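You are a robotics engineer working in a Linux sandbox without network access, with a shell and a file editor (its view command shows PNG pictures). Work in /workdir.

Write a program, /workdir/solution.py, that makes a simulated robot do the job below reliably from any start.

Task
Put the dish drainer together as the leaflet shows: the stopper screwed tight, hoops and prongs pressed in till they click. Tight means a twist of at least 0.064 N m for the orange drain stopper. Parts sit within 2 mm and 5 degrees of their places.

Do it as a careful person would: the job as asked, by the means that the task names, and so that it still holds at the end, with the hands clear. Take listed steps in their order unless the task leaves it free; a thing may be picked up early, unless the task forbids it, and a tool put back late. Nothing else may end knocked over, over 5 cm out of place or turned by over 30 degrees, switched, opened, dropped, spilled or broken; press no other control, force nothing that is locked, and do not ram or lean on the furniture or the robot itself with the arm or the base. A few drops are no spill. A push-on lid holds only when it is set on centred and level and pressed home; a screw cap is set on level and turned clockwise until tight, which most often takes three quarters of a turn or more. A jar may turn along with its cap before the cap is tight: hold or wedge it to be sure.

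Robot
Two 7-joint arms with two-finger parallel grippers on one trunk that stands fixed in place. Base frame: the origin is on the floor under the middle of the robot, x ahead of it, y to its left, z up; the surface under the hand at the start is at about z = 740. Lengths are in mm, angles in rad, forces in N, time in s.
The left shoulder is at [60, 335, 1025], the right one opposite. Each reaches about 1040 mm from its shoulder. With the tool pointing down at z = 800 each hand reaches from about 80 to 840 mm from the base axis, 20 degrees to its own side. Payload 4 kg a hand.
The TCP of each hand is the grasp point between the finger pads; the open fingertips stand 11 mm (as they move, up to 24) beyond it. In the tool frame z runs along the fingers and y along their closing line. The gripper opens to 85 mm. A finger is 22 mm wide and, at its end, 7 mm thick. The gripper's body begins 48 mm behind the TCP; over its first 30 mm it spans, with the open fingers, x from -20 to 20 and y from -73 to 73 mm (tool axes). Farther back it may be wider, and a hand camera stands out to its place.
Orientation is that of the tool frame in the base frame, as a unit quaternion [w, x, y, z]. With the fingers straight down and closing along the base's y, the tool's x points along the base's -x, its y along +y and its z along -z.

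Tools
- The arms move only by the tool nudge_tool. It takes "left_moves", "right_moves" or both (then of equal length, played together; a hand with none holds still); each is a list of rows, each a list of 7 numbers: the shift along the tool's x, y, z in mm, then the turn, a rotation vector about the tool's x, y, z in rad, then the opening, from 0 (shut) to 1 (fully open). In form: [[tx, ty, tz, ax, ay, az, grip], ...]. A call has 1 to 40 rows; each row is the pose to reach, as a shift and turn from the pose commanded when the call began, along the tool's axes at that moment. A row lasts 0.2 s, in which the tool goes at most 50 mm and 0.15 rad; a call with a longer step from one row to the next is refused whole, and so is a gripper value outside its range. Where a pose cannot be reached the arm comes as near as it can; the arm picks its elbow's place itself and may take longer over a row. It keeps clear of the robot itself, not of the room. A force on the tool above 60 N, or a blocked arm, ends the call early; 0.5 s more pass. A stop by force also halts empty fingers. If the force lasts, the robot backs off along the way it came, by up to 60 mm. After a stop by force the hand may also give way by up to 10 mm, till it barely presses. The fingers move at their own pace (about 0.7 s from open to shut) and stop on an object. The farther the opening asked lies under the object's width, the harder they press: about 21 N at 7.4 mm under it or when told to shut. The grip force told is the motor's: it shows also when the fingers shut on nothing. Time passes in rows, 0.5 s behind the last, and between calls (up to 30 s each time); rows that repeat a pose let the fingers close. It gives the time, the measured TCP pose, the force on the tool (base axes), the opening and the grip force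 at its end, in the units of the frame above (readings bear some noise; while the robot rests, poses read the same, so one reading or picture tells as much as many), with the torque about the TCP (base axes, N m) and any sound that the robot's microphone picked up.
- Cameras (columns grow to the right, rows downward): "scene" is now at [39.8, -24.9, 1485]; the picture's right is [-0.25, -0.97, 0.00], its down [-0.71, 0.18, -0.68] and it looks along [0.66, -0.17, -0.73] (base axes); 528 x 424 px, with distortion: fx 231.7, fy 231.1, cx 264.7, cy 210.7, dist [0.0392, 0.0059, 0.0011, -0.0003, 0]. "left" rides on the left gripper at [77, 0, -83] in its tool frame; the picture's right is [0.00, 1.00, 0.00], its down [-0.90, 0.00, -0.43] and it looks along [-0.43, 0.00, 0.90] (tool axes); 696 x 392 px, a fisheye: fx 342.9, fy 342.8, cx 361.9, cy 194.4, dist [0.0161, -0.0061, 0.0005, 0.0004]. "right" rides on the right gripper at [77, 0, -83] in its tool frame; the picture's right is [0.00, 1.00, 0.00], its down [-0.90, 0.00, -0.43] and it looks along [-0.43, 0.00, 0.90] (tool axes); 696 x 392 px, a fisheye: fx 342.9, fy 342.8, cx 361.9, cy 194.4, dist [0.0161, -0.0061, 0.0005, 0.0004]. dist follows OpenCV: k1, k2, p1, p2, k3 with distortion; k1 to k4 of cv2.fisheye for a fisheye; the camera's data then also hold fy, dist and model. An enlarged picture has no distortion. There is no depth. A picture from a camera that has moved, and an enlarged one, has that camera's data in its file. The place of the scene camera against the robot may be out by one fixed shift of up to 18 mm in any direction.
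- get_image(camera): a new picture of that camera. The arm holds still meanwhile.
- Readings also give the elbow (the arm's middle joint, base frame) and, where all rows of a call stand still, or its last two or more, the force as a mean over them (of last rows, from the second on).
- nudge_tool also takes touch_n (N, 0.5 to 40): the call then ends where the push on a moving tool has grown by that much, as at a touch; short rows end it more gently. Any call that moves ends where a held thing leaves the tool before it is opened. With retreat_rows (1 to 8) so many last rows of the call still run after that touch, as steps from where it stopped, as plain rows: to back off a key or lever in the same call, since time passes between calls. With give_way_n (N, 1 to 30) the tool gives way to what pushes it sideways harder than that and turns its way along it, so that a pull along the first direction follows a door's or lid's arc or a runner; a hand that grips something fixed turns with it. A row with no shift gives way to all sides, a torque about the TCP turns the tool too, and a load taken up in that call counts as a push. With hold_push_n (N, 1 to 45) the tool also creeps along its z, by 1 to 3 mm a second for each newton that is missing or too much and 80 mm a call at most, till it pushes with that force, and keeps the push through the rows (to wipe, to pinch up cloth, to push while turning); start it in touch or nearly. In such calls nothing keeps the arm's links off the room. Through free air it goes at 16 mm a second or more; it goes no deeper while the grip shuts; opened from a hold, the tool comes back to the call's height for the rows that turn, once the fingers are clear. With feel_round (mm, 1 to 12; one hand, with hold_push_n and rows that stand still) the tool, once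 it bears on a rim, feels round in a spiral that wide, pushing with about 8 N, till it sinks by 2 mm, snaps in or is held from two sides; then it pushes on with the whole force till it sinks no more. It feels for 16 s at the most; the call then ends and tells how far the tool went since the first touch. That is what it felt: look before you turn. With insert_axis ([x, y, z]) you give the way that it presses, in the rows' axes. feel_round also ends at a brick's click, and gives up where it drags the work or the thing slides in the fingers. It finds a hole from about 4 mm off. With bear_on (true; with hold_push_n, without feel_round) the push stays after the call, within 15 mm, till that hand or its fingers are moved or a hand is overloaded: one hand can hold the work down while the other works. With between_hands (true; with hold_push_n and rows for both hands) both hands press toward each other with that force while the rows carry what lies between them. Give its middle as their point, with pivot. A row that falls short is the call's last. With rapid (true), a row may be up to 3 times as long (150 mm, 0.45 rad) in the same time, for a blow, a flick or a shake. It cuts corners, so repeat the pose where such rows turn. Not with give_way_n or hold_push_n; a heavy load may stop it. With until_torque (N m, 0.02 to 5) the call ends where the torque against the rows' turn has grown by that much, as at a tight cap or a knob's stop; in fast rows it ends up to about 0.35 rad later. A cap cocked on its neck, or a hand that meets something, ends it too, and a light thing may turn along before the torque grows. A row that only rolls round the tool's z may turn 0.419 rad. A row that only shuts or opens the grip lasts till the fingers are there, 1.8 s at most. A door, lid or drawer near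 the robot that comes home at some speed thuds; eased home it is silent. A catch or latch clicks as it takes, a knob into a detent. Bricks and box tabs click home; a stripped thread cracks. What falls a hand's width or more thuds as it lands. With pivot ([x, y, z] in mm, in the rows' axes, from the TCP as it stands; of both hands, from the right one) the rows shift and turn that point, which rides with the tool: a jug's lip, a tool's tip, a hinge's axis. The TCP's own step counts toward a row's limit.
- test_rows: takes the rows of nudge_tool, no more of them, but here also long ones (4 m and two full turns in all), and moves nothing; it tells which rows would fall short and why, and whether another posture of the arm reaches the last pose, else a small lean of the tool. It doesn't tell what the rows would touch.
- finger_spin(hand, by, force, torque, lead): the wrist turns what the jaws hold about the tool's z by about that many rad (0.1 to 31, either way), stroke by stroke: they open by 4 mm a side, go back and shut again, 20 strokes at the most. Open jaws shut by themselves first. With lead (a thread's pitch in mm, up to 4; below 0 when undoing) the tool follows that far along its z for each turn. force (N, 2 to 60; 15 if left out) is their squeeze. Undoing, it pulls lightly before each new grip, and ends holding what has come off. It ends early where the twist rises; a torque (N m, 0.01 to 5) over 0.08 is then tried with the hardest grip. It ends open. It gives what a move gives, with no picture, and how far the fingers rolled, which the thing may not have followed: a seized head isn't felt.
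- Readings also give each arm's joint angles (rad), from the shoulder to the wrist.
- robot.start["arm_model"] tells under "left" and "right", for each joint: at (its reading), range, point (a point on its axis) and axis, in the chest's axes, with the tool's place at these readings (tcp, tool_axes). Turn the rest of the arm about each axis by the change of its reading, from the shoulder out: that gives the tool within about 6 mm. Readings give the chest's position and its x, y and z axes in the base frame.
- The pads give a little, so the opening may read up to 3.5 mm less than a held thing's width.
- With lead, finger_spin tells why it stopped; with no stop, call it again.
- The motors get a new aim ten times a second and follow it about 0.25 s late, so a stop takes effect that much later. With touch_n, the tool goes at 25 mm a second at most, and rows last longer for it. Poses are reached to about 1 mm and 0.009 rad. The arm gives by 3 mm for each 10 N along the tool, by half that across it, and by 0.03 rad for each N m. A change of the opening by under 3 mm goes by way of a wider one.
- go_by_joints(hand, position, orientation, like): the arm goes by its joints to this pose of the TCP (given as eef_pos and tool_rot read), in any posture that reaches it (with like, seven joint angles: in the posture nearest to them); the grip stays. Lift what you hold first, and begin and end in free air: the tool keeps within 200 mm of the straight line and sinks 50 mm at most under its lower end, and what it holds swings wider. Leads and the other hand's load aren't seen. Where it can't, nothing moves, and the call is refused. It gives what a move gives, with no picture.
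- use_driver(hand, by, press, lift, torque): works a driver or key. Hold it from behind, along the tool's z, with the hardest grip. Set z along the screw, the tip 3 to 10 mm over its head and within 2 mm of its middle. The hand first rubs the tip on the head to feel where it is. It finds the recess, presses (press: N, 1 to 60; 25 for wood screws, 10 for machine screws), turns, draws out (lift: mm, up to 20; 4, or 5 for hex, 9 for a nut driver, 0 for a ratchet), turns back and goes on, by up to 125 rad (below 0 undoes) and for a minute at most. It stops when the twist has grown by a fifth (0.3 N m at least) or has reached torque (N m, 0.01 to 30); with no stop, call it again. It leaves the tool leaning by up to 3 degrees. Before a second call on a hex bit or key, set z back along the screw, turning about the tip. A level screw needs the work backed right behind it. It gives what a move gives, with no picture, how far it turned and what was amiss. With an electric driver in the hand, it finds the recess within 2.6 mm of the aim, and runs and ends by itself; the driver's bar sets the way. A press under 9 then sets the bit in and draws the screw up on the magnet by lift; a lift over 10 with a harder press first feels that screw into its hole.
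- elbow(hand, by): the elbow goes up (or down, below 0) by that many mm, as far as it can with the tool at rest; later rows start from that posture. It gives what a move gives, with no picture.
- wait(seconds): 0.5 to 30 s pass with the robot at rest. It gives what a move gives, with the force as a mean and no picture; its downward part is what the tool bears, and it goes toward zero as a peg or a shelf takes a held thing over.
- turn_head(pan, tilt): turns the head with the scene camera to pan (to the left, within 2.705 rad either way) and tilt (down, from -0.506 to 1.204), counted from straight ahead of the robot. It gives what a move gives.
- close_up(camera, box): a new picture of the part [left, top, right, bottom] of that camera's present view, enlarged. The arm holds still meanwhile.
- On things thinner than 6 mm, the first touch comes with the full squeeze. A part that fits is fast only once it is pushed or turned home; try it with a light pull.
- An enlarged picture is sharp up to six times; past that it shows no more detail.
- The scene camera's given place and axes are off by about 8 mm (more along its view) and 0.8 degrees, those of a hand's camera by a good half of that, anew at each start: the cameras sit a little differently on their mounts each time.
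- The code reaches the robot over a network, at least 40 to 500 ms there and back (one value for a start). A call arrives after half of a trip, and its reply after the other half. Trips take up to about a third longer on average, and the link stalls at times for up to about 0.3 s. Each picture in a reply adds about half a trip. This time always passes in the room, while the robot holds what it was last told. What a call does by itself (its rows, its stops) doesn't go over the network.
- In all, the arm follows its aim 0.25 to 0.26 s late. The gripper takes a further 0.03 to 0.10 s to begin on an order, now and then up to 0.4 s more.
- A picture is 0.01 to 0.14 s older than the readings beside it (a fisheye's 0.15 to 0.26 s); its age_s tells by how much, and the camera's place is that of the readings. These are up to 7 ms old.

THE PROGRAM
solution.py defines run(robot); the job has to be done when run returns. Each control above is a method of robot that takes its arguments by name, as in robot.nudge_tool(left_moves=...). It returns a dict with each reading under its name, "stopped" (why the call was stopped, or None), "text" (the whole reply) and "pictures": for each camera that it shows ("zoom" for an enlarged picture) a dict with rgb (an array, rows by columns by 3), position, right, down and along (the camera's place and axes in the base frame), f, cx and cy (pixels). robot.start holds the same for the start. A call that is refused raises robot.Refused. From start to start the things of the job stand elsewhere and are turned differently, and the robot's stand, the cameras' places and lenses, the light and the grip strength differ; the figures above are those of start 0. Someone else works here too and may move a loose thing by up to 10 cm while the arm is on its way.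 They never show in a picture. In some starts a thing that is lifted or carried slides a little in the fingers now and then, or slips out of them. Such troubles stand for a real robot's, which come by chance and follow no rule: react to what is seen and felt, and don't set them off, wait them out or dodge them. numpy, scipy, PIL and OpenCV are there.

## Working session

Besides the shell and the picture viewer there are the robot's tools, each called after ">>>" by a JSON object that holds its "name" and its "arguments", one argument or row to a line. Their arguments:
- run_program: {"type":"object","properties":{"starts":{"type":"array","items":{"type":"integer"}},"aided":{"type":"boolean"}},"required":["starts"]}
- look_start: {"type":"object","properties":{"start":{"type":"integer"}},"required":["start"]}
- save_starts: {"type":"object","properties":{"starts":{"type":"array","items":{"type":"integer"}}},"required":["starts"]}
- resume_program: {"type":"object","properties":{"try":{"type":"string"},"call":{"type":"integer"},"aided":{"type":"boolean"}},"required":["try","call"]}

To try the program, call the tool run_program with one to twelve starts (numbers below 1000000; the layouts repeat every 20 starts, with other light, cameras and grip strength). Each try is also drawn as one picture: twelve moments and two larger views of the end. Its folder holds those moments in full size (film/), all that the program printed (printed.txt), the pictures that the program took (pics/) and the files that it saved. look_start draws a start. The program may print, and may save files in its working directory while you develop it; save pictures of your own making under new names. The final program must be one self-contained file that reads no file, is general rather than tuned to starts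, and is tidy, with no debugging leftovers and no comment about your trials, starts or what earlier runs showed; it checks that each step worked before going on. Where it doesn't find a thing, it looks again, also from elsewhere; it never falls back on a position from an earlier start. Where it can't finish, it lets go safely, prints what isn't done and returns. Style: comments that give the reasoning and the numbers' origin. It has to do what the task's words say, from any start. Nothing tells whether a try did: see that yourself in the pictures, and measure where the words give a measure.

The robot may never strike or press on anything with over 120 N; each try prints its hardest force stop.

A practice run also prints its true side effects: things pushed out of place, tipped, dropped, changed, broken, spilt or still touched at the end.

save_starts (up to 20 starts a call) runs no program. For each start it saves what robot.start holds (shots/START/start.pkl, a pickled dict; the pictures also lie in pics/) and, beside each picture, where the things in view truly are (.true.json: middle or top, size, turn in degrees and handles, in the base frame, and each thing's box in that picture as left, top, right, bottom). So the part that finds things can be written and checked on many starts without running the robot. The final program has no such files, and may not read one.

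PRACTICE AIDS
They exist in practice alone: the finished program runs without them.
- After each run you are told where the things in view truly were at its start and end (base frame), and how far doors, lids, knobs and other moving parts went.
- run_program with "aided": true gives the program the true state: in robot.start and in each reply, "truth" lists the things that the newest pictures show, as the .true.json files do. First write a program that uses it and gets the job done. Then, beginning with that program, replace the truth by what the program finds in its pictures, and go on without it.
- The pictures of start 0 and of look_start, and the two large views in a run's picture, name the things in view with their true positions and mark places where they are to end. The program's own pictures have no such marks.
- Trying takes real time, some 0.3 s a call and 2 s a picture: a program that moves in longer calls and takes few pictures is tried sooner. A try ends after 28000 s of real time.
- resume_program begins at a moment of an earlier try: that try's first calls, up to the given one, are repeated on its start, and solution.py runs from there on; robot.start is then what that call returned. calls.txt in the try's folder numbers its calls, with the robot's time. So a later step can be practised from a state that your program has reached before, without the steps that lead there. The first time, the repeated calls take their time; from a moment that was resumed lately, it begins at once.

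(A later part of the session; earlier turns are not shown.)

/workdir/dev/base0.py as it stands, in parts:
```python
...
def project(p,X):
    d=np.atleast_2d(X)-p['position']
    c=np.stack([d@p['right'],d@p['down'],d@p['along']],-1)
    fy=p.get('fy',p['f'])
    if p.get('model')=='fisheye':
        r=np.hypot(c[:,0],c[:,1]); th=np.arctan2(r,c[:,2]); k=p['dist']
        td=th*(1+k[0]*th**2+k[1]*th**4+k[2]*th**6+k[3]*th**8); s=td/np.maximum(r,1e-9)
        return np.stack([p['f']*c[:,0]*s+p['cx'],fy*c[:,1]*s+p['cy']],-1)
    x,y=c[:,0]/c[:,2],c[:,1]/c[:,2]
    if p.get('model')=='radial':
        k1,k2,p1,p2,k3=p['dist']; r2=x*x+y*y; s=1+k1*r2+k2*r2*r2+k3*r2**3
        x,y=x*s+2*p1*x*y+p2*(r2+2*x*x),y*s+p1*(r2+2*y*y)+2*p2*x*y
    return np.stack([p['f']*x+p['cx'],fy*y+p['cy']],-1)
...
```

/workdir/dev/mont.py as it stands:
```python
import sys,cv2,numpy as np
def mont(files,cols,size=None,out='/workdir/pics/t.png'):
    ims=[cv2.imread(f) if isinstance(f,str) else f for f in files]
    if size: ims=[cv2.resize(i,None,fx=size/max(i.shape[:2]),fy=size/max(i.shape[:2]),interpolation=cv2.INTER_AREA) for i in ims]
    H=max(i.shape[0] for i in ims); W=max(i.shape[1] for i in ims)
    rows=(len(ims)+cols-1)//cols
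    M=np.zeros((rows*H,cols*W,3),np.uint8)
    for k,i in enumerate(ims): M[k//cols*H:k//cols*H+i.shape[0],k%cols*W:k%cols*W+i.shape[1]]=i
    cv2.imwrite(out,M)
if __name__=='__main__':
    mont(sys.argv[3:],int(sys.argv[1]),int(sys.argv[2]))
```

```bash
cd /workdir
cat > dev/p1_core.py <<'E'
"""Put the dish drainer together in the leaflet's order: stopper, four prongs, six hoops,
cutlery holder, divider.

The right hand does all the work; the left one is parked.  Every thing is a small solid model
that is fitted to the edges in the hand camera's pictures.  The camera is first calibrated on
the drainer base.  Each part is then looked at just before it is gripped, and again, together
with its socket, just before it goes in, so a thing that was moved or that slid in the fingers
is noticed.  Lengths are in mm, angles in rad, forces in N; a pose is a 4 x 4 matrix.
"""
import itertools
import math

import cv2
import numpy as np
from scipy.spatial import ConvexHull
from scipy.spatial.transform import Rotation

# ---------------------------------------------------------------------------- poses

X, Y, Z = np.eye(3)
DEG = math.pi / 180


def unit(v):
    v = np.asarray(v, float)
    return v / np.maximum(np.linalg.norm(v, axis=-1, keepdims=True), 1e-9)


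def pose(rotation=np.eye(3), position=(0, 0, 0)):
    T = np.eye(4)
    T[:3, :3], T[:3, 3] = rotation, position
    return T


def shift(*v):
    return pose(position=np.ravel(v))


def turn(vector):
    return pose(cv2.Rodrigues(np.asarray(vector, float))[0])


def inv(T):
    return pose(T[:3, :3].T, -T[:3, :3].T @ T[:3, 3])


def apply(T, points):
    return np.asarray(points, float) @ T[:3, :3].T + T[:3, 3]


def rotvec(T):
    return Rotation.from_matrix(T[:3, :3]).as_rotvec()


def angle(a, b):
    return math.acos(np.clip(unit(a) @ unit(b), -1, 1))


def yaw_of(T):
    return math.atan2(T[1, 0], T[0, 0])


def nudged(T, step, centre=(0, 0, 0)):
    """T shifted by step[:3] and turned by step[3:6] about its own point `centre` (outer axes)."""
    c = apply(T, centre)
    return shift(c + step[:3]) @ turn(step[3:6]) @ shift(-c) @ T


def swing(a, b):
    """The least turn that takes direction a to direction b."""
    axis = np.cross(a, b)
    if np.linalg.norm(axis) < 1e-9:
        axis = np.cross(a, Y if abs(unit(a)[1]) < 0.9 else X)
    return turn(unit(axis) * angle(a, b))


# ---------------------------------------------------------------------------- solid models
# Overall sizes and the details were measured on enlarged pictures of the parts.  A model is a
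# union of convex pieces, each given by its corners; z = 0 is the foot of the upright part.

def block(x, y, z):
    return np.array(list(itertools.product(x, y, z)), float)


def circle(radius, z=0.0, n=20):
    a = np.arange(n) * 2 * math.pi / n
    return np.stack([radius * np.cos(a), radius * np.sin(a), np.full(n, float(z))], 1)


def lathe(*profile, at=(0, 0, 0)):
    """A round piece through the (height, radius) pairs."""
    return np.vstack([circle(r, z) for z, r in profile]) + at


def plate(half_thickness, *outline):
    """A flat piece in the x-z plane through the (height, half width) pairs."""
    return np.vstack([block((-w, w), (-half_thickness, half_thickness), (z,)) for z, w in outline])


def hoop_pieces():
    """8 mm wire in the x-z plane: legs 80 apart with collars and pegs, bends of radius 22."""
    pieces = []
    for side in (-1, 1):
        foot = (40 * side, 0, 0)
        pieces += [lathe((0, 2.7), (0.8, 3.5), (11, 3.5), at=foot),
                   lathe((11, 5.3), (14.6, 5.5), (16, 4.4), at=foot),
                   lathe((16, 4), (58, 4), at=foot)]
        bend = [apply(shift(18 * side, 0, 58) @ turn(-Y * side * a) @ shift(22 * side, 0, 0),
                      circle(4)) for a in np.linspace(0, math.pi / 2, 5)]
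        pieces += [np.vstack(pair) for pair in zip(bend, bend[1:])]
    bar = apply(shift(0, 0, 80) @ turn(Y * math.pi / 2), lathe((-18, 4), (18, 4)))
    return pieces + [bar]


def skin(pieces, spacing, out=0.0):
    """Points about `spacing` apart on the union of the pieces, or `out` mm outside it."""
    hulls = [ConvexHull(p) for p in pieces]
    points = []
    for hull in hulls:
        for corners, plane in zip(hull.points[hull.simplices], hull.equations):
            n = int(np.linalg.norm(corners - corners[[1, 2, 0]], axis=1).max() / spacing) + 1
            w = np.array([(i, j, n - i - j) for i in range(n + 1) for j in range(n + 1 - i)]) / n
            points.append(w @ corners + out * plane[:3])
    points = np.vstack(points)
    points = points[np.unique(np.floor(points / spacing), axis=0, return_index=True)[1]]
    for hull in hulls:
        height = (points @ hull.equations[:, :3].T + hull.equations[:, 3]).max(1)
        points = points[height > 0.7 * out - 0.3]
    return points


class Model:
    """A rigid thing: its name, the colour class that shows it and its convex pieces."""

    def __init__(self, name, colour, pieces, spacing=3.0, round_=False):
        self.name, self.colour, self.pieces, self.round = name, colour, pieces, round_
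        self.corners = np.vstack(pieces)
        self.centre = (self.corners.min(0) + self.corners.max(0)) / 2
        self.radius = np.linalg.norm(self.corners - self.centre, axis=1).max()
        self.skin = skin(pieces, spacing)

    def lowest(self, T):
        return apply(T, self.corners)[:, 2].min()


STOPPER = Model('stopper', 'orange', [
    lathe((0, 5), (1, 5.9), (10, 5.9)), lathe((10, 11.8), (12, 11.8)),
    lathe((12, 12.7), (27.4, 12.7), (28, 12.1))], 2.0, True)
PRONG = Model('prong', 'orange', [
    lathe((0, 5), (1, 6), (13, 6)), lathe((13, 8.4), (17, 8.4), (22, 7)),
    lathe((22, 7), (89, 5.8), (93.5, 4.7), (96, 2.6))], 3.0, True)
HOOP = Model('hoop', 'white', hoop_pieces())
HOLDER = Model('holder', 'white', [block((-24, 24), (-40, 40), (0, 72))], 4.0)
DIVIDER = Model('divider', 'orange', [
    plate(1.2, (0, 18.8), (4, 20.8), (66, 20.8), (70, 14)), plate(1.2, (70, 14), (88, 12))])

# The base, with x along its length and z = 0 on the table; the leaflet's "from above" has the
# hoops on the left, the prongs at the top (+y) and the holder's seat on the right (+x).
FLOOR = 4.5
HOOP_SOCKETS = [(-125.0 + 26 * i, y) for i in range(6) for y in (6.0, -74.0)]
PRONG_SOCKETS = [(x, 66.0) for x in (-111.0, -37.0, 37.0, 111.0)]
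DRAIN = (43.0, -44.0)
SEAT = (108.0, -34.0)
HOOP_TOP, PRONG_TOP, DRAIN_TOP, SEAT_TOP = 16.0, 18.0, 16.0, 19.0
# Each socket: its place, the height of its top, its outer radius and its bore's radius.
SOCKETS = ([(p, HOOP_TOP, 6.7, 3.75) for p in HOOP_SOCKETS]
           + [(p, PRONG_TOP, 9.8, 6.25) for p in PRONG_SOCKETS] + [(DRAIN, DRAIN_TOP, 12.2, 6.5)])
SEAT_INNER, SEAT_OUTER = (24.4, 40.4), (27.6, 43.6)


def walls(centre, inner, outer, top):
    """Four walls round a rectangle."""
    (a, b), (c, d) = inner, outer
    sides = [block((s * a, s * c), (-d, d), (0, top)) for s in (-1, 1)]
    sides += [block((-c, c), (s * b, s * d), (0, top)) for s in (-1, 1)]
    return [side + (*centre, 0) for side in sides]


BASE = Model('base', 'teal', [block((-150, 150), (-100, 100), (0, FLOOR))]
             + walls((0, 0), (146, 96), (150, 100), 22) + walls(SEAT, SEAT_INNER, SEAT_OUTER, SEAT_TOP)
             + [lathe((FLOOR, r), (top, r), at=(*p, 0)) for p, top, r, _ in SOCKETS], 4.0)

# What else stands on the table.  The boards are 9 thick and carry the parts in black stands.
BOARD = 9.0
HOOP_STANDS = [(-105.0 + 42 * i, 36.0) for i in range(6)]
PRONG_STANDS = [(-90.0 + 60 * i, -60.0) for i in range(4)]
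DIVIDER_STAND = (-35.0, -60.0)
HOOP_BOARD = Model('hoop board', None, [block((-130, 130), (-95, 95), (0, BOARD))] + [
    lathe((BOARD, 7), (21, 7), at=(x, y + leg, 0)) for x, y in HOOP_STANDS for leg in (-40, 40)] + [
    lathe((BOARD, 10), (21, 10), at=(*p, 0)) for p in PRONG_STANDS], 5.0)
FITTINGS_BOARD = Model('fittings board', None, [
    block((-80, 80), (-95, 95), (0, BOARD)), block((-26, 26), (-6, 6), (BOARD, 29)) + (*DIVIDER_STAND, 0),
    lathe((BOARD, 11), (18, 11), at=(35, -60, 0))], 5.0)
# The leaflet is an A3 card; its lower edge lies along y and it leans back toward +x.
LEAFLET = Model('leaflet', 'white', [np.vstack([block((0, 3), (-210, 210), (0,)),
                                                block((135, 138), (-210, 210), (265,))])], 8.0)


# ---------------------------------------------------------------------------- the gripper

FULL_OPENING = 85.0


def fingertip(gap):
    """How far the fingertips stand beyond the TCP: 11 when open, 24 when shut."""
    return 24.0 - 13.0 * (min(max(gap, 0.0), FULL_OPENING) / FULL_OPENING) ** 2.5


def finger_boxes(gap):
    """The pads, their backs and the knuckles, as (x, y, z) ranges in the tool frame."""
    g, tip = gap / 2, fingertip(gap)
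    one = [((-11, 11), (g, g + 7), (tip - 38, tip)),
           ((-8, 8), (g + 7, g + 14), (tip - 45, tip - 6.5)),
           ((-19, 19), (g, g + 34), (tip - 60, tip - 39))]
    return one + [(x, (-y[1], -y[0]), z) for x, y, z in one]


def hand_boxes(gap):
    """The whole hand as boxes, measured on side views of it."""
    w = 58 + 0.22 * gap
    return np.array(finger_boxes(gap) + [
        ((-20, 20), (-w, w), (-100, -48)),           # palm and linkage
        ((-39, 39), (-39, 39), (-150, -97)),         # motor housing
        ((-48, 48), (-55, 55), (-360, -150)),        # wrist
        ((38, 100), (-14, 14), (-126, -84)),         # camera on its stalk
        ((-56, -30), (-25, 25), (-123, -84)),        # box opposite the camera
        ((30, 81), (-48, 48), (-172, -135))], float)  # the wrist's sensor head
E
cat > dev/p2_vision.py <<'E'


# ---------------------------------------------------------------------------- pictures

class Shot:
    """One picture with its camera's data.  `lens` is the calibrated correction to that data."""

    def __init__(self, picture, lens=np.eye(4), mount=None, gap=None):
        self.rgb = np.asarray(picture['rgb'], np.float32)
        self.height, self.width = self.rgb.shape[:2]
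        axes = np.stack([picture['right'], picture['down'], picture['along']], 1)
        self.given = pose(Rotation.from_matrix(axes).as_matrix(), picture['position'])
        self.f = np.array([picture['f'], picture.get('fy', picture['f'])], float)
        self.middle = np.array([picture['cx'], picture['cy']], float)
        self.model, self.dist = picture.get('model'), picture.get('dist')
        self.gap = gap
        self.maps = {}
        self.calibrate(lens, mount)

    def calibrate(self, lens, mount):
        self.frame = self.given @ lens
        self.tool = None if mount is None else self.given @ inv(mount)
        self.maps.pop('fingers', None)

    def pixels(self, c):
        """Pixels of points given in the camera's frame."""
        depth = np.maximum(c[..., 2:], 1e-3)
        q = c[..., :2] / depth
        r2 = (q * q).sum(-1, keepdims=True)
        if self.model == 'fisheye':
            r = np.sqrt(r2) + 1e-9
            t = np.arctan(r)
            q = q / r * t * np.polyval([*self.dist[::-1], 1], t * t)
        elif self.model is not None:
            k1, k2, p1, p2, k3 = self.dist
            r2 = np.minimum(r2, 9.0)
            xy = q[..., :1] * q[..., 1:]
            q = (q * np.polyval([k3, k2, k1, 1], r2) + 2 * xy * (p1, p2)
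                 + (r2 + 2 * q * q) * (p2, p1))
        return q * self.f + self.middle

    def project(self, points):
        return self.pixels(apply(inv(self.frame), points))

    def within(self, uv, margin=0.0):
        return ((uv >= margin) & (uv <= np.array([self.width, self.height]) - 1 - margin)).all(-1)

    def pick(self, image, uv):
        """The nearest pixels of an image that has this picture's size."""
        u = np.clip(uv[..., 0] + 0.5, 0, self.width - 1).astype(int)
        v = np.clip(uv[..., 1] + 0.5, 0, self.height - 1).astype(int)
        return image[v, u]

    def paint(self, depth, pieces):
        """Draw convex pieces (base frame) into a depth picture."""
        to_camera = inv(self.frame)
        for c in sorted((apply(to_camera, p) for p in pieces), key=lambda c: -c[:, 2].mean()):
            if c[:, 2].min() > 10:
                outline = cv2.convexHull(np.clip(self.pixels(c), -9999, 9999).round().astype(np.int32))
                cv2.fillConvexPoly(depth, outline, float(c[:, 2].mean()))
        return depth

    def cover(self, things=()):
        """Depth picture of what may hide other things: the fingers and the given (model, pose)s."""
        if 'fingers' not in self.maps:
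            depth = np.full((self.height, self.width), 1e6, np.float32)
            if self.gap is not None:
                boxes = [block(*b) for b in finger_boxes(self.gap)] + [block(*hand_boxes(self.gap)[6])]
                self.paint(depth, [apply(self.tool, b) for b in boxes])
                depth = cv2.erode(depth, np.ones((9, 9), np.uint8))
            self.maps['fingers'] = depth
        pieces = [apply(T, p) for model, T in things for p in model.pieces]
        if not pieces:
            return self.maps['fingers']
        others = self.paint(np.full_like(self.maps['fingers'], 1e6), pieces)
        return np.minimum(self.maps['fingers'], cv2.erode(others, np.ones((5, 5), np.uint8)))

    def smooth(self):
        if 'smooth' not in self.maps:
            self.maps['smooth'] = cv2.GaussianBlur(self.rgb, (0, 0), 0.8)
        return self.maps['smooth']

    def colour(self, name):
        """How much each pixel looks like the colour class, from 0 to 1."""
        if name not in self.maps:
            self.maps[name] = colour_class(self.smooth(), name).astype(np.float32)
        return self.maps[name]

    def plan_view(self, image, corner, size, z, step):
        """An image of this picture's size seen from above on the level z; also where it is valid."""
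        xs, ys = (corner[k] + step * np.arange(int(size[k] / step)) for k in (0, 1))
        grid = np.stack(np.broadcast_arrays(xs[:, None], ys[None], z), -1)
        uv = self.project(grid)
        valid = self.within(uv) & (self.pick(self.cover(), uv) > 1e5)
        return self.pick(image, uv), valid


def ramp(x, low, high):
    return np.clip((x - low) / (high - low), 0, 1)


def colour_class(rgb, name):
    r, g, b = np.moveaxis(rgb + 4.0, -1, 0)
    if name == 'teal':      # green and blue alike, little red; the cloth is greener, the tub bluer
        return ramp(g / r, 1.1, 1.3) * ramp(b / g, 0.68, 0.78) * ramp(b / g, 1.3, 1.18)
    if name == 'orange':
        hue = (g - b) / np.maximum(r - b, 1)
        return ramp(hue, 0.48, 0.38) * ramp(r - b, 15, 35) * ramp(g / r, 0.8, 0.7)
    return ramp(b / r, 0.58, 0.72) * ramp(g / r, 1.2, 1.08) * ramp(g, 60, 90)


# ---------------------------------------------------------------------------- edge fitting
# An edge list holds points in the model's frame, the edge's normal in the picture, and a cue:
# OUTLINE (the model's colour ends along the normal) or RISE (it gets brighter along the normal).

OUTLINE, RISE = 0, 1


def outline_edges(model, shot, M):
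    """Points on the model's silhouette; M is its pose in the camera's frame."""
    hulls, found = [], []
    for piece in model.pieces:
        c = apply(M, piece)
        if c[:, 2].min() < 10:
            continue
        q = c[:, :2] / c[:, 2:]
        order = cv2.convexHull(q.astype(np.float32), returnPoints=False)[:, 0]
        a, b = q[order], q[np.roll(order, -1)]
        normal = unit((b - a) @ [[0, -1], [1, 0]])
        normal *= np.sign(((a - a.mean(0)) * normal).sum())
        hulls.append((normal, (normal * a).sum(1)))
        # Spread the points evenly round the outline, about 7 pixels apart.
        ends = np.r_[0, np.cumsum(np.linalg.norm(b - a, axis=1))]
        s = np.linspace(0, ends[-1], int(np.clip(ends[-1] * shot.f[0] / 7, 6, 240)), endpoint=False)
        s += ends[-1] / len(s) / 2
        k = np.clip(np.searchsorted(ends, s) - 1, 0, len(a) - 1)
        t = ((s - ends[k]) / np.maximum(np.diff(ends)[k], 1e-12))[:, None]
        p0, p1 = piece[order][k], piece[np.roll(order, -1)][k]
        found.append((p0 + t * (p1 - p0), p1 - p0, normal[k]))
    if not found:
        return np.zeros((0, 3)), np.zeros((0, 2)), np.zeros(0, int)
    points, tangents, outward = (np.vstack(part) for part in zip(*found))
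    c = apply(M, points)
    beyond = c[:, :2] / c[:, 2:] + outward * 1.5 / shot.f[0]
    free = np.all([(beyond @ n.T - d).max(1) > 0 for n, d in hulls], 0)
    normals = picture_normals(shot, M, points, tangents)
    normals *= np.sign((normals * outward).sum(1))[:, None]
    return points[free], normals[free], np.full(free.sum(), OUTLINE)


def picture_normals(shot, M, points, tangents):
    along = shot.pixels(apply(M, points + 0.1 * unit(tangents))) - shot.pixels(apply(M, points))
    return unit(along @ [[0, -1], [1, 0]])


def wall_edges(shot, M, points, facing, up):
    """Upper (up = 1) or lower (-1) edges of upright walls that face the camera.

    Lit from above, a wall is darker than the level surfaces that it meets."""
    sight = unit(inv(M)[:3, 3] - points)
    seen = (sight * facing).sum(1) > 0.1
    points, facing, up = points[seen], facing[seen], up[seen]
    normals = picture_normals(shot, M, points, np.cross(Z, facing))
    away = shot.pixels(apply(M, points + 0.1 * up[:, None] * Z)) - shot.pixels(apply(M, points))
    return points, normals * np.sign((normals * away).sum(1))[:, None], np.full(len(points), RISE)


def rectangle(centre, half, z, spacing):
    """Points along a level rectangle, with the outward direction at each."""
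    rows = []
    for k, side in itertools.product((0, 1), (-1, 1)):
        for t in np.arange(-half[1 - k] + 3, half[1 - k] - 2.9, spacing):
            p, n = np.zeros(3), np.zeros(3)
            p[k], p[1 - k], n[k] = side * half[k], t, side
            rows.append(np.r_[p + (*centre, z), n])
    return np.array(rows)


def base_walls():
    """Rows of (point, the way its wall faces, upper or lower) for the base's sharp edges.

    Bores and the seat have a 1.5 mm lead-in; the outer edges are broken by 0.5 mm."""
    rows = []
    for place, top, outer, bore in SOCKETS:
        out = circle(1.0, n=28)
        rows += [np.c_[out * bore + (*place, top - 1.5), -out, np.ones(28)],
                 np.c_[out * outer + (*place, top - 0.5), out, np.ones(28)],
                 np.c_[out * outer + (*place, FLOOR), out, -np.ones(28)]]
    for half, facing, z, up in ((SEAT_INNER, -1, SEAT_TOP - 1.5, 1), (SEAT_INNER, -1, FLOOR, -1),
                                (SEAT_OUTER, 1, SEAT_TOP - 0.5, 1), (SEAT_OUTER, 1, FLOOR, -1)):
        r = rectangle(SEAT, half, z, 3.0)
        rows.append(np.c_[r[:, :3], facing * r[:, 3:], np.full(len(r), up)])
    return np.vstack(rows)


BASE_WALLS = base_walls()
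HOLDER_RIM = rectangle((0, 0), (21.5, 37.5), 71.6, 2.0)
BASE_OUTLINE = Model('base', 'teal', [np.vstack([
    lathe((1, 18), (21, 18), at=(x, y, 0)) for x in (-132, 132) for y in (-82, 82)])], 30.0)


def edges_of(model, shot, M):
    if model is BASE:
        return wall_edges(shot, M, BASE_WALLS[:, :3], BASE_WALLS[:, 3:6], BASE_WALLS[:, 6])
    edges = outline_edges(model, shot, M)
    if model is HOLDER:     # its bright rim against the shaded inside
        rim = wall_edges(shot, M, HOLDER_RIM[:, :3], -HOLDER_RIM[:, 3:], np.ones(len(HOLDER_RIM)))
        edges = tuple(np.concatenate(pair) for pair in zip(edges, rim))
    return edges


def seek_edges(model, shot, M, reach, cover):
    """Search up to `reach` mm across each of the model's edges for that edge in the picture.

    Returns the points, their normals, the pixels found, mm per pixel, and which were found."""
    points, normals, cue = edges_of(model, shot, M)
    c = apply(M, points)
    uv = shot.pixels(c)
    keep = (c[:, 2] > 20) & shot.within(uv, 4) & (shot.pick(cover, uv) > c[:, 2] + 3)
    points, normals, cue, uv = points[keep], normals[keep], cue[keep], uv[keep]
    scale = c[keep, 2] / shot.f[0]
    if not len(points):
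        return points, normals, uv, scale, np.zeros(0, bool)
    half = int(np.clip(reach / np.median(scale), 2, 60))
    steps = np.arange(-half - 4, half + 5)
    line = uv[:, None] + steps[None, :, None] * normals[:, None]
    along = (normals @ [[0, -1], [1, 0]])[:, None]

    def sample(image):
        return sum(cv2.remap(image, (line + k * along).astype(np.float32), None, cv2.INTER_LINEAR,
                             borderMode=cv2.BORDER_REPLICATE) for k in (-1.5, 0, 1.5)) / 3

    rgb = sample(shot.smooth())
    change = (rgb[:, 2:] - rgb[:, :-2])[:, 2:-2]
    level = rgb.mean(2)[:, 3:-3] + 40
    strength = np.where((cue == RISE)[:, None], change.sum(2) / math.sqrt(3),
                        np.linalg.norm(change, axis=2)) / level
    mine = sample(shot.colour(model.colour))
    trust = np.where((cue == RISE)[:, None], 1.0, np.clip(mine[:, :-6] - 0.8 * mine[:, 6:], 0.03, 1))
    inner = strength[:, 1:-1]
    peak = (inner >= strength[:, :-2]) & (inner >= strength[:, 2:])
    nearness = np.exp(-0.7 * (steps[4:-4] / half) ** 2)
    score = np.sqrt(np.maximum(inner, 0)) * peak * trust[:, 1:-1] * nearness
    best, rows = score.argmax(1), np.arange(len(points))
    left, mid, right = (strength[rows, best + k] for k in range(3))
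    offset = best - half + np.clip(0.5 * (left - right) / np.minimum(left - 2 * mid + right, -1e-6), -1, 1)
    found = (mid > 0.04) & (score[rows, best] > 0.03)
    return points, normals, uv + offset[:, None] * normals, scale, found


def fit_edges(model, shots, places, sigma, reaches, covers):
    """Least squares on the edges, searching ever closer.

    places(x) gives the model's pose in each camera for the parameters x, which start at 0 and
    are expected within sigma.  Returns x and, for each shot, (edges that agree, edges in view)."""
    sigma = np.asarray(sigma, float)
    x = np.zeros(len(sigma))
    for reach in reaches:
        seen = [seek_edges(model, shot, M, reach, cover) for shot, M, cover in zip(shots, places(x), covers)]
        found = np.concatenate([s[4] for s in seen])
        scale = np.concatenate([s[3] for s in seen])

        def misses(x):
            return np.concatenate([((shot.pixels(apply(M, p)) - uv) * n).sum(1) * mm
                                   for shot, M, (p, n, uv, mm, _) in zip(shots, places(x), seen)])

        r = misses(x)
        slope = np.stack([(misses(x + d) - r) / 1e-3 for d in np.diag(sigma * 1e-3)], 1)
        step = np.zeros(len(x))
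        for width in (0.6, 0.4, 0.25, 0.2, 0.2):
            spread = np.maximum(width * reach, 0.6 * scale)
            # Neighbouring points share their errors: eight of them count as one measurement.
            w = found / (1 + ((r + slope @ step) / spread) ** 2) ** 2 / spread ** 2 / 8
            step = -np.linalg.solve((slope.T * w) @ slope + np.eye(len(x)), (slope.T * w) @ r + x / sigma)
        x = x + step * sigma
    agree = found & (np.abs(misses(x)) < np.maximum(0.45, 1.1 * scale))
    parts = np.split(agree, np.cumsum([len(s[0]) for s in seen])[:-1])
    return x, np.array([(part.sum(), len(part)) for part in parts])


def refine(model, T, shots, sigma, reaches, others=(), axes=np.eye(4), centre=None):
    """Fit a pose near T.  sigma: three shifts and three turns, along the axes of `axes`.

    Returns the pose and the share of the edges in view that agree with it."""
    centre = model.centre if centre is None else centre

    def placed(x):
        return axes @ nudged(inv(axes) @ T, x, centre)

    views = [inv(s.frame) for s in shots]

    def places(x):
        P = placed(x)
        return [V @ P for V in views]

    x, counts = fit_edges(model, shots, places, sigma, reaches, [s.cover(others) for s in shots])
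    agree, total = counts.sum(0)
    return placed(x), agree / max(total, 25)


# ---------------------------------------------------------------------------- finding the base

def base_candidates(shot, table):
    """Places of teal patches that could be the base, the likeliest first."""
    corner, step = np.array([100.0, -900.0]), 4.0
    teal, valid = shot.plan_view(shot.colour('teal'), corner, (900, 1500), table + 12, step)
    mask = cv2.morphologyEx(((teal > 0.5) & valid).astype(np.uint8), cv2.MORPH_CLOSE, np.ones((3, 3)))
    ranked = []
    for patch in cv2.findContours(mask, cv2.RETR_EXTERNAL, cv2.CHAIN_APPROX_SIMPLE)[0]:
        box = corner + step * cv2.boxPoints(cv2.minAreaRect(patch))[:, ::-1]
        short, long = sorted((box[1] - box[0], box[2] - box[1]), key=np.linalg.norm)
        miss = abs(np.linalg.norm(long) - 305) + abs(np.linalg.norm(short) - 205)
        if miss < 260:
            ranked.append((miss, shift(*box.mean(0), table) @ turn(Z * math.atan2(long[1], long[0]))))
    return [T for _, T in sorted(ranked, key=lambda c: c[0])]


FLAT = 1e-4     # the sigma of a turn or shift that is ruled out


def fit_base(T, shot, others=()):
    """From a rough pose: the outline first, then the sockets, which tell its two ends apart."""
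    level = (20, 20, 3, FLAT, FLAT, 0.2)
    T, _ = refine(BASE_OUTLINE, T, [shot], level, (20, 10, 5, 3), others)
    return max((refine(BASE, T @ turn(Z * a), [shot], (5, 5, 3, FLAT, FLAT, 0.03), (5, 3, 2, 1, 1), others)
                for a in (0, math.pi)), key=lambda fit: fit[1])


def calibrate(T, shots):
    """The camera's true place on its mount, and the base's pose, from views all round it.

    The task gives the mount's error as some 4 mm and half a degree."""
    def lens(x):
        return nudged(np.eye(4), x)

    def base(x):
        return nudged(T, np.r_[x[6:9], 0, 0, x[9]])

    sigma = (4, 4, 6, 0.01, 0.01, 0.01, 8, 8, 8, 0.03)
    # Fit each view by itself first, and start from the mount that explains those poses best.
    alone = [fit_base(T, s)[0] for s in shots]
    marks = block((-120, 120), (-70, 70), (16,))

    def misses(x):
        return np.concatenate([(s.pixels(apply(inv(s.given @ lens(x)) @ base(x), marks))
                                - s.project(apply(A, marks))).ravel() * 250 / s.f[0]
                               for s, A in zip(shots, alone)])

    r = misses(np.zeros(10))
    slope = np.stack([(misses(d) - r) / 1e-3 for d in np.diag(np.array(sigma) * 1e-3)], 1)
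    start = -np.linalg.solve(slope.T @ slope + np.eye(10), slope.T @ r) * sigma
    x, counts = fit_edges(BASE, shots, lambda x: [inv(s.given @ lens(start + x)) @ base(start + x) for s in shots],
                          sigma, (3, 2, 1.2, 0.8, 0.8), [s.cover() for s in shots])
    return lens(start + x), base(start + x), counts[:, 0] / np.maximum(counts[:, 1], 25)
E
cat > dev/lib.py <<'E'
import sys,glob,time,pickle,os
exec(''.join(open(f).read() for f in sorted(glob.glob('/workdir/dev/p[0-9]_*.py'))))
sys.path.insert(0,'/workdir/dev')
from mont import mont
def load(run,name):
    o=pickle.load(open(f'/workdir/runs/{run}/{name}.pkl','rb')); return list(o['pictures'].values())[0]
def draw(model,T,shot,im=None,reach=1.0,others=(),z=1):
    if im is None: im=cv2.resize(shot.rgb[:,:,::-1].astype(np.uint8),None,fx=z,fy=z,interpolation=cv2.INTER_CUBIC)
    M=inv(shot.frame)@T
    p,n,uv,mm,found=seek_edges(model,shot,M,reach,shot.cover(others))
    q=shot.pixels(apply(M,p)); ok=found&(np.abs(((q-uv)*n).sum(1))*mm<np.maximum(.45,1.1*mm))
    for a,k in zip(q,ok): cv2.circle(im,tuple((((a+.5)*z-.5)*16).round().astype(int)),16,(0,255,0) if k else (255,0,255),-1,cv2.LINE_AA,4)
    return im
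E
cd dev; cat > t1.py <<'E'
from lib import *
MOUNT=pose(Rotation.from_matrix(np.array([[0,1,0],[-.9025,0,-.4307],[-.4307,0,.9025]]).T).as_matrix(),(76.8,0,-83.1))
shots=[Shot(load('004_start3',f'v{k}z'),mount=MOUNT,gap=85) for k in range(8)]
t=time.time(); C=base_candidates(shots[0],740); print(len(C),time.time()-t)
T,q=fit_base(C[0],shots[0]); print(T[:3,3],yaw_of(T)/DEG,q,time.time()-t)
for sel in [range(8),[0,2,4],[0,1,3,5],[0,2,5]]:
    L,B,q=calibrate(T,[shots[i] for i in sel]); print(np.round(L[:3,3],2),np.round(rotvec(L),4),np.round(B[:3,3],2),yaw_of(B)/DEG,np.round(q,2),time.time()-t)
L,B,q=calibrate(T,shots)
for s in shots: s.calibrate(L,MOUNT)
z=Shot(load('004_start3','v0_1z'),L,MOUNT,85)
mont([draw(BASE,B,shots[0]),draw(BASE_OUTLINE,B,shots[5]),draw(BASE,B,z)],3)
pickle.dump((L,B),open('cal3.pkl','wb'))
E
time python3 t1.py
```

```text
1 0.041678428649902344
[ 390.75363543 -171.10649592  738.47470901] 86.62003686714539 0.8788732394366198 0.08782649040222168
[ 3.62  0.96 -1.79] [-0.0011 -0.0002  0.0103] [ 391.07 -166.8   740.71] 86.04835851729418 [0.89 0.93 0.92 0.88 0.87 0.88 0.86 0.88] 0.6711287498474121
[ 2.56 -0.64  0.35] [-0.0028  0.0058  0.0006] [ 390.99 -166.72  738.3 ] 86.6710691178048 [0.88 0.91 0.87] 0.8897705078125
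[ 2.83  1.28 -1.57] [0.0001 0.0038 0.0033] [ 391.17 -166.97  740.44] 86.497248699927 [0.88 0.93 0.88 0.89] 1.2011117935180664
[ 2.96  1.23 -1.64] [-0.0003  0.0031  0.005 ] [ 391.16 -166.91  740.45] 86.3920400454192 [0.88 0.94 0.89] 1.40053129196167
real	0m3.082s
user	0m3.051s
sys	0m0.234s
```

View /workdir/pics/t.png

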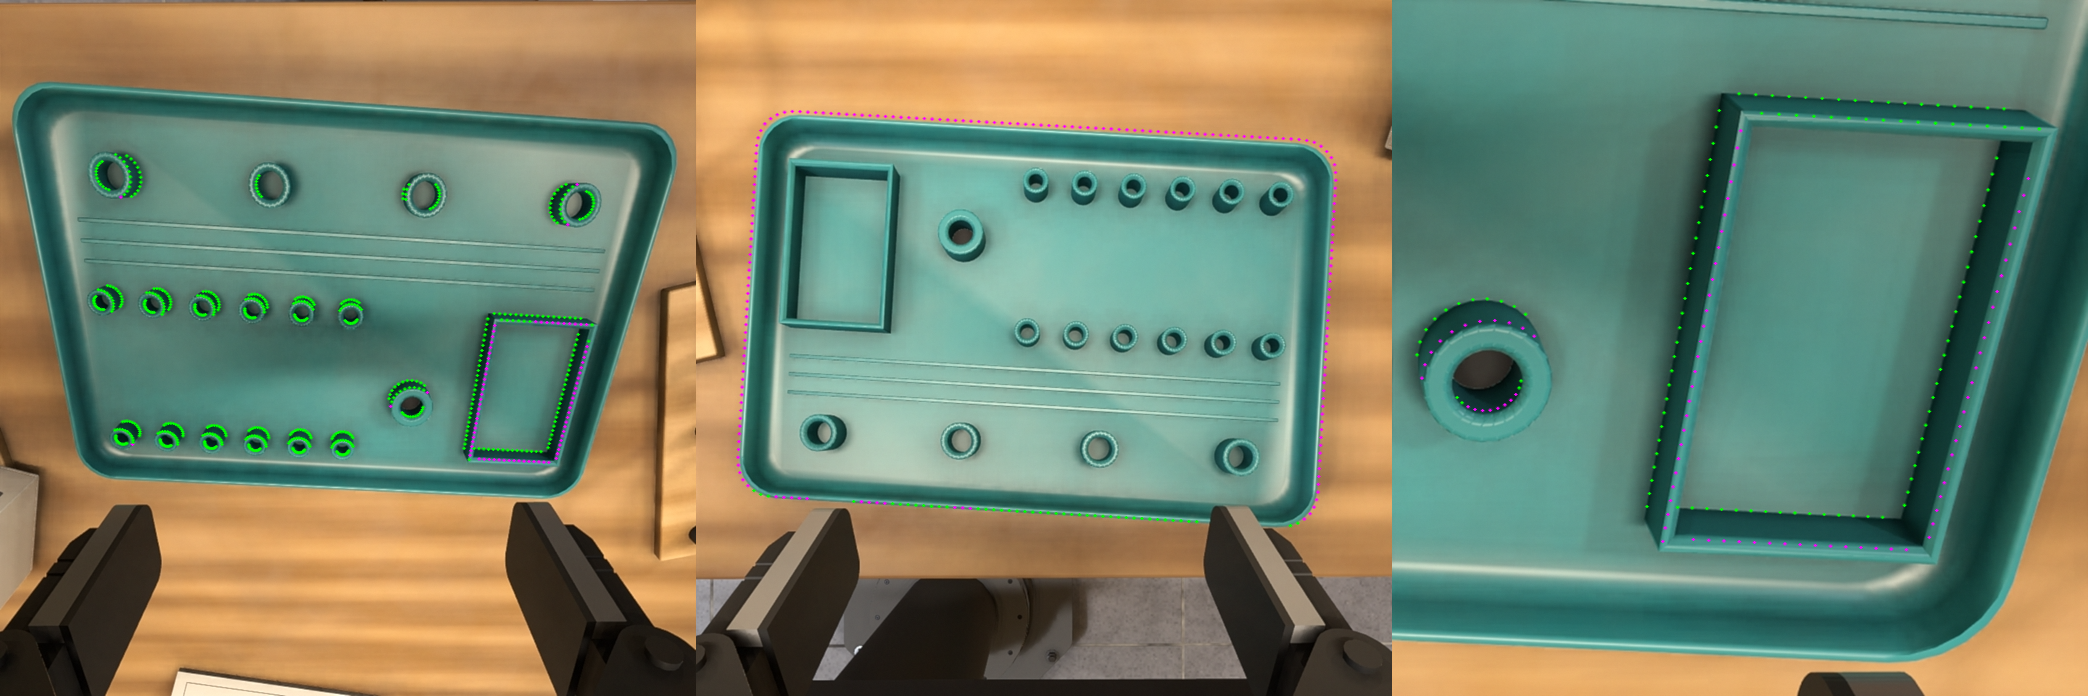

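```bash
cd /workdir && ls -la . dev runs
```

```text
.:
total 48
drwxr-xr-x  7 agent agent 4096 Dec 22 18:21 .
drwxr-xr-x 22 root  root  4096 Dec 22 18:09 ..
drwxr-xr-x  2 agent agent 4096 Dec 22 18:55 dev
drwxr-xr-x  2 agent agent 4096 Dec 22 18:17 pics
drwxr-xr-x  9 agent agent 4096 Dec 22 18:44 runs
drwxr-xr-x 22 agent agent 4096 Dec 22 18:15 shots
-rw-r--r--  1 agent agent 5217 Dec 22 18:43 solution.py
drwxr-xr-x  3 agent agent 4096 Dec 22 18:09 start0
-rw-r--r--  1 agent agent  642 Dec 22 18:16 truth.py

dev:
total 80
drwxr-xr-x 2 agent agent  4096 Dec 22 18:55 .
drwxr-xr-x 7 agent agent  4096 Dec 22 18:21 ..
-rw-r--r-- 1 agent agent  5593 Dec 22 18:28 ba.pkl
-rw-r--r-- 1 agent agent  2563 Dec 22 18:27 ba.py
-rw-r--r-- 1 agent agent  4439 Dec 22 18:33 base0.py
-rw-r--r-- 1 agent agent   440 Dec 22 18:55 cal3.pkl
-rw-r--r-- 1 agent agent   808 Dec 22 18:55 lib.py
-rw-r--r-- 1 agent agent   626 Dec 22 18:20 mont.py
-rw-r--r-- 1 agent agent   984 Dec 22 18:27 off.py
-rw-r--r-- 1 agent agent  9316 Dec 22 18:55 p1_core.py
-rw-r--r-- 1 agent agent 16910 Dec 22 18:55 p2_vision.py
-rw-r--r-- 1 agent agent   799 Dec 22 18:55 t1.py

runs:
total 36
drwxr-xr-x 9 agent agent 4096 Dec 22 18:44 .
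drwxr-xr-x 7 agent agent 4096 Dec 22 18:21 ..
drwxr-xr-x 4 agent agent 4096 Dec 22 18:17 002_start3
drwxr-xr-x 4 agent agent 4096 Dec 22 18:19 003_start3
drwxr-xr-x 4 agent agent 4096 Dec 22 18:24 004_start3
drwxr-xr-x 4 agent agent 4096 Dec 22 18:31 005_start3
drwxr-xr-x 4 agent agent 4096 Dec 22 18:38 006_start3
drwxr-xr-x 4 agent agent 4096 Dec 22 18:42 007_start3
drwxr-xr-x 4 agent agent 4096 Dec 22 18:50 008_start3
```

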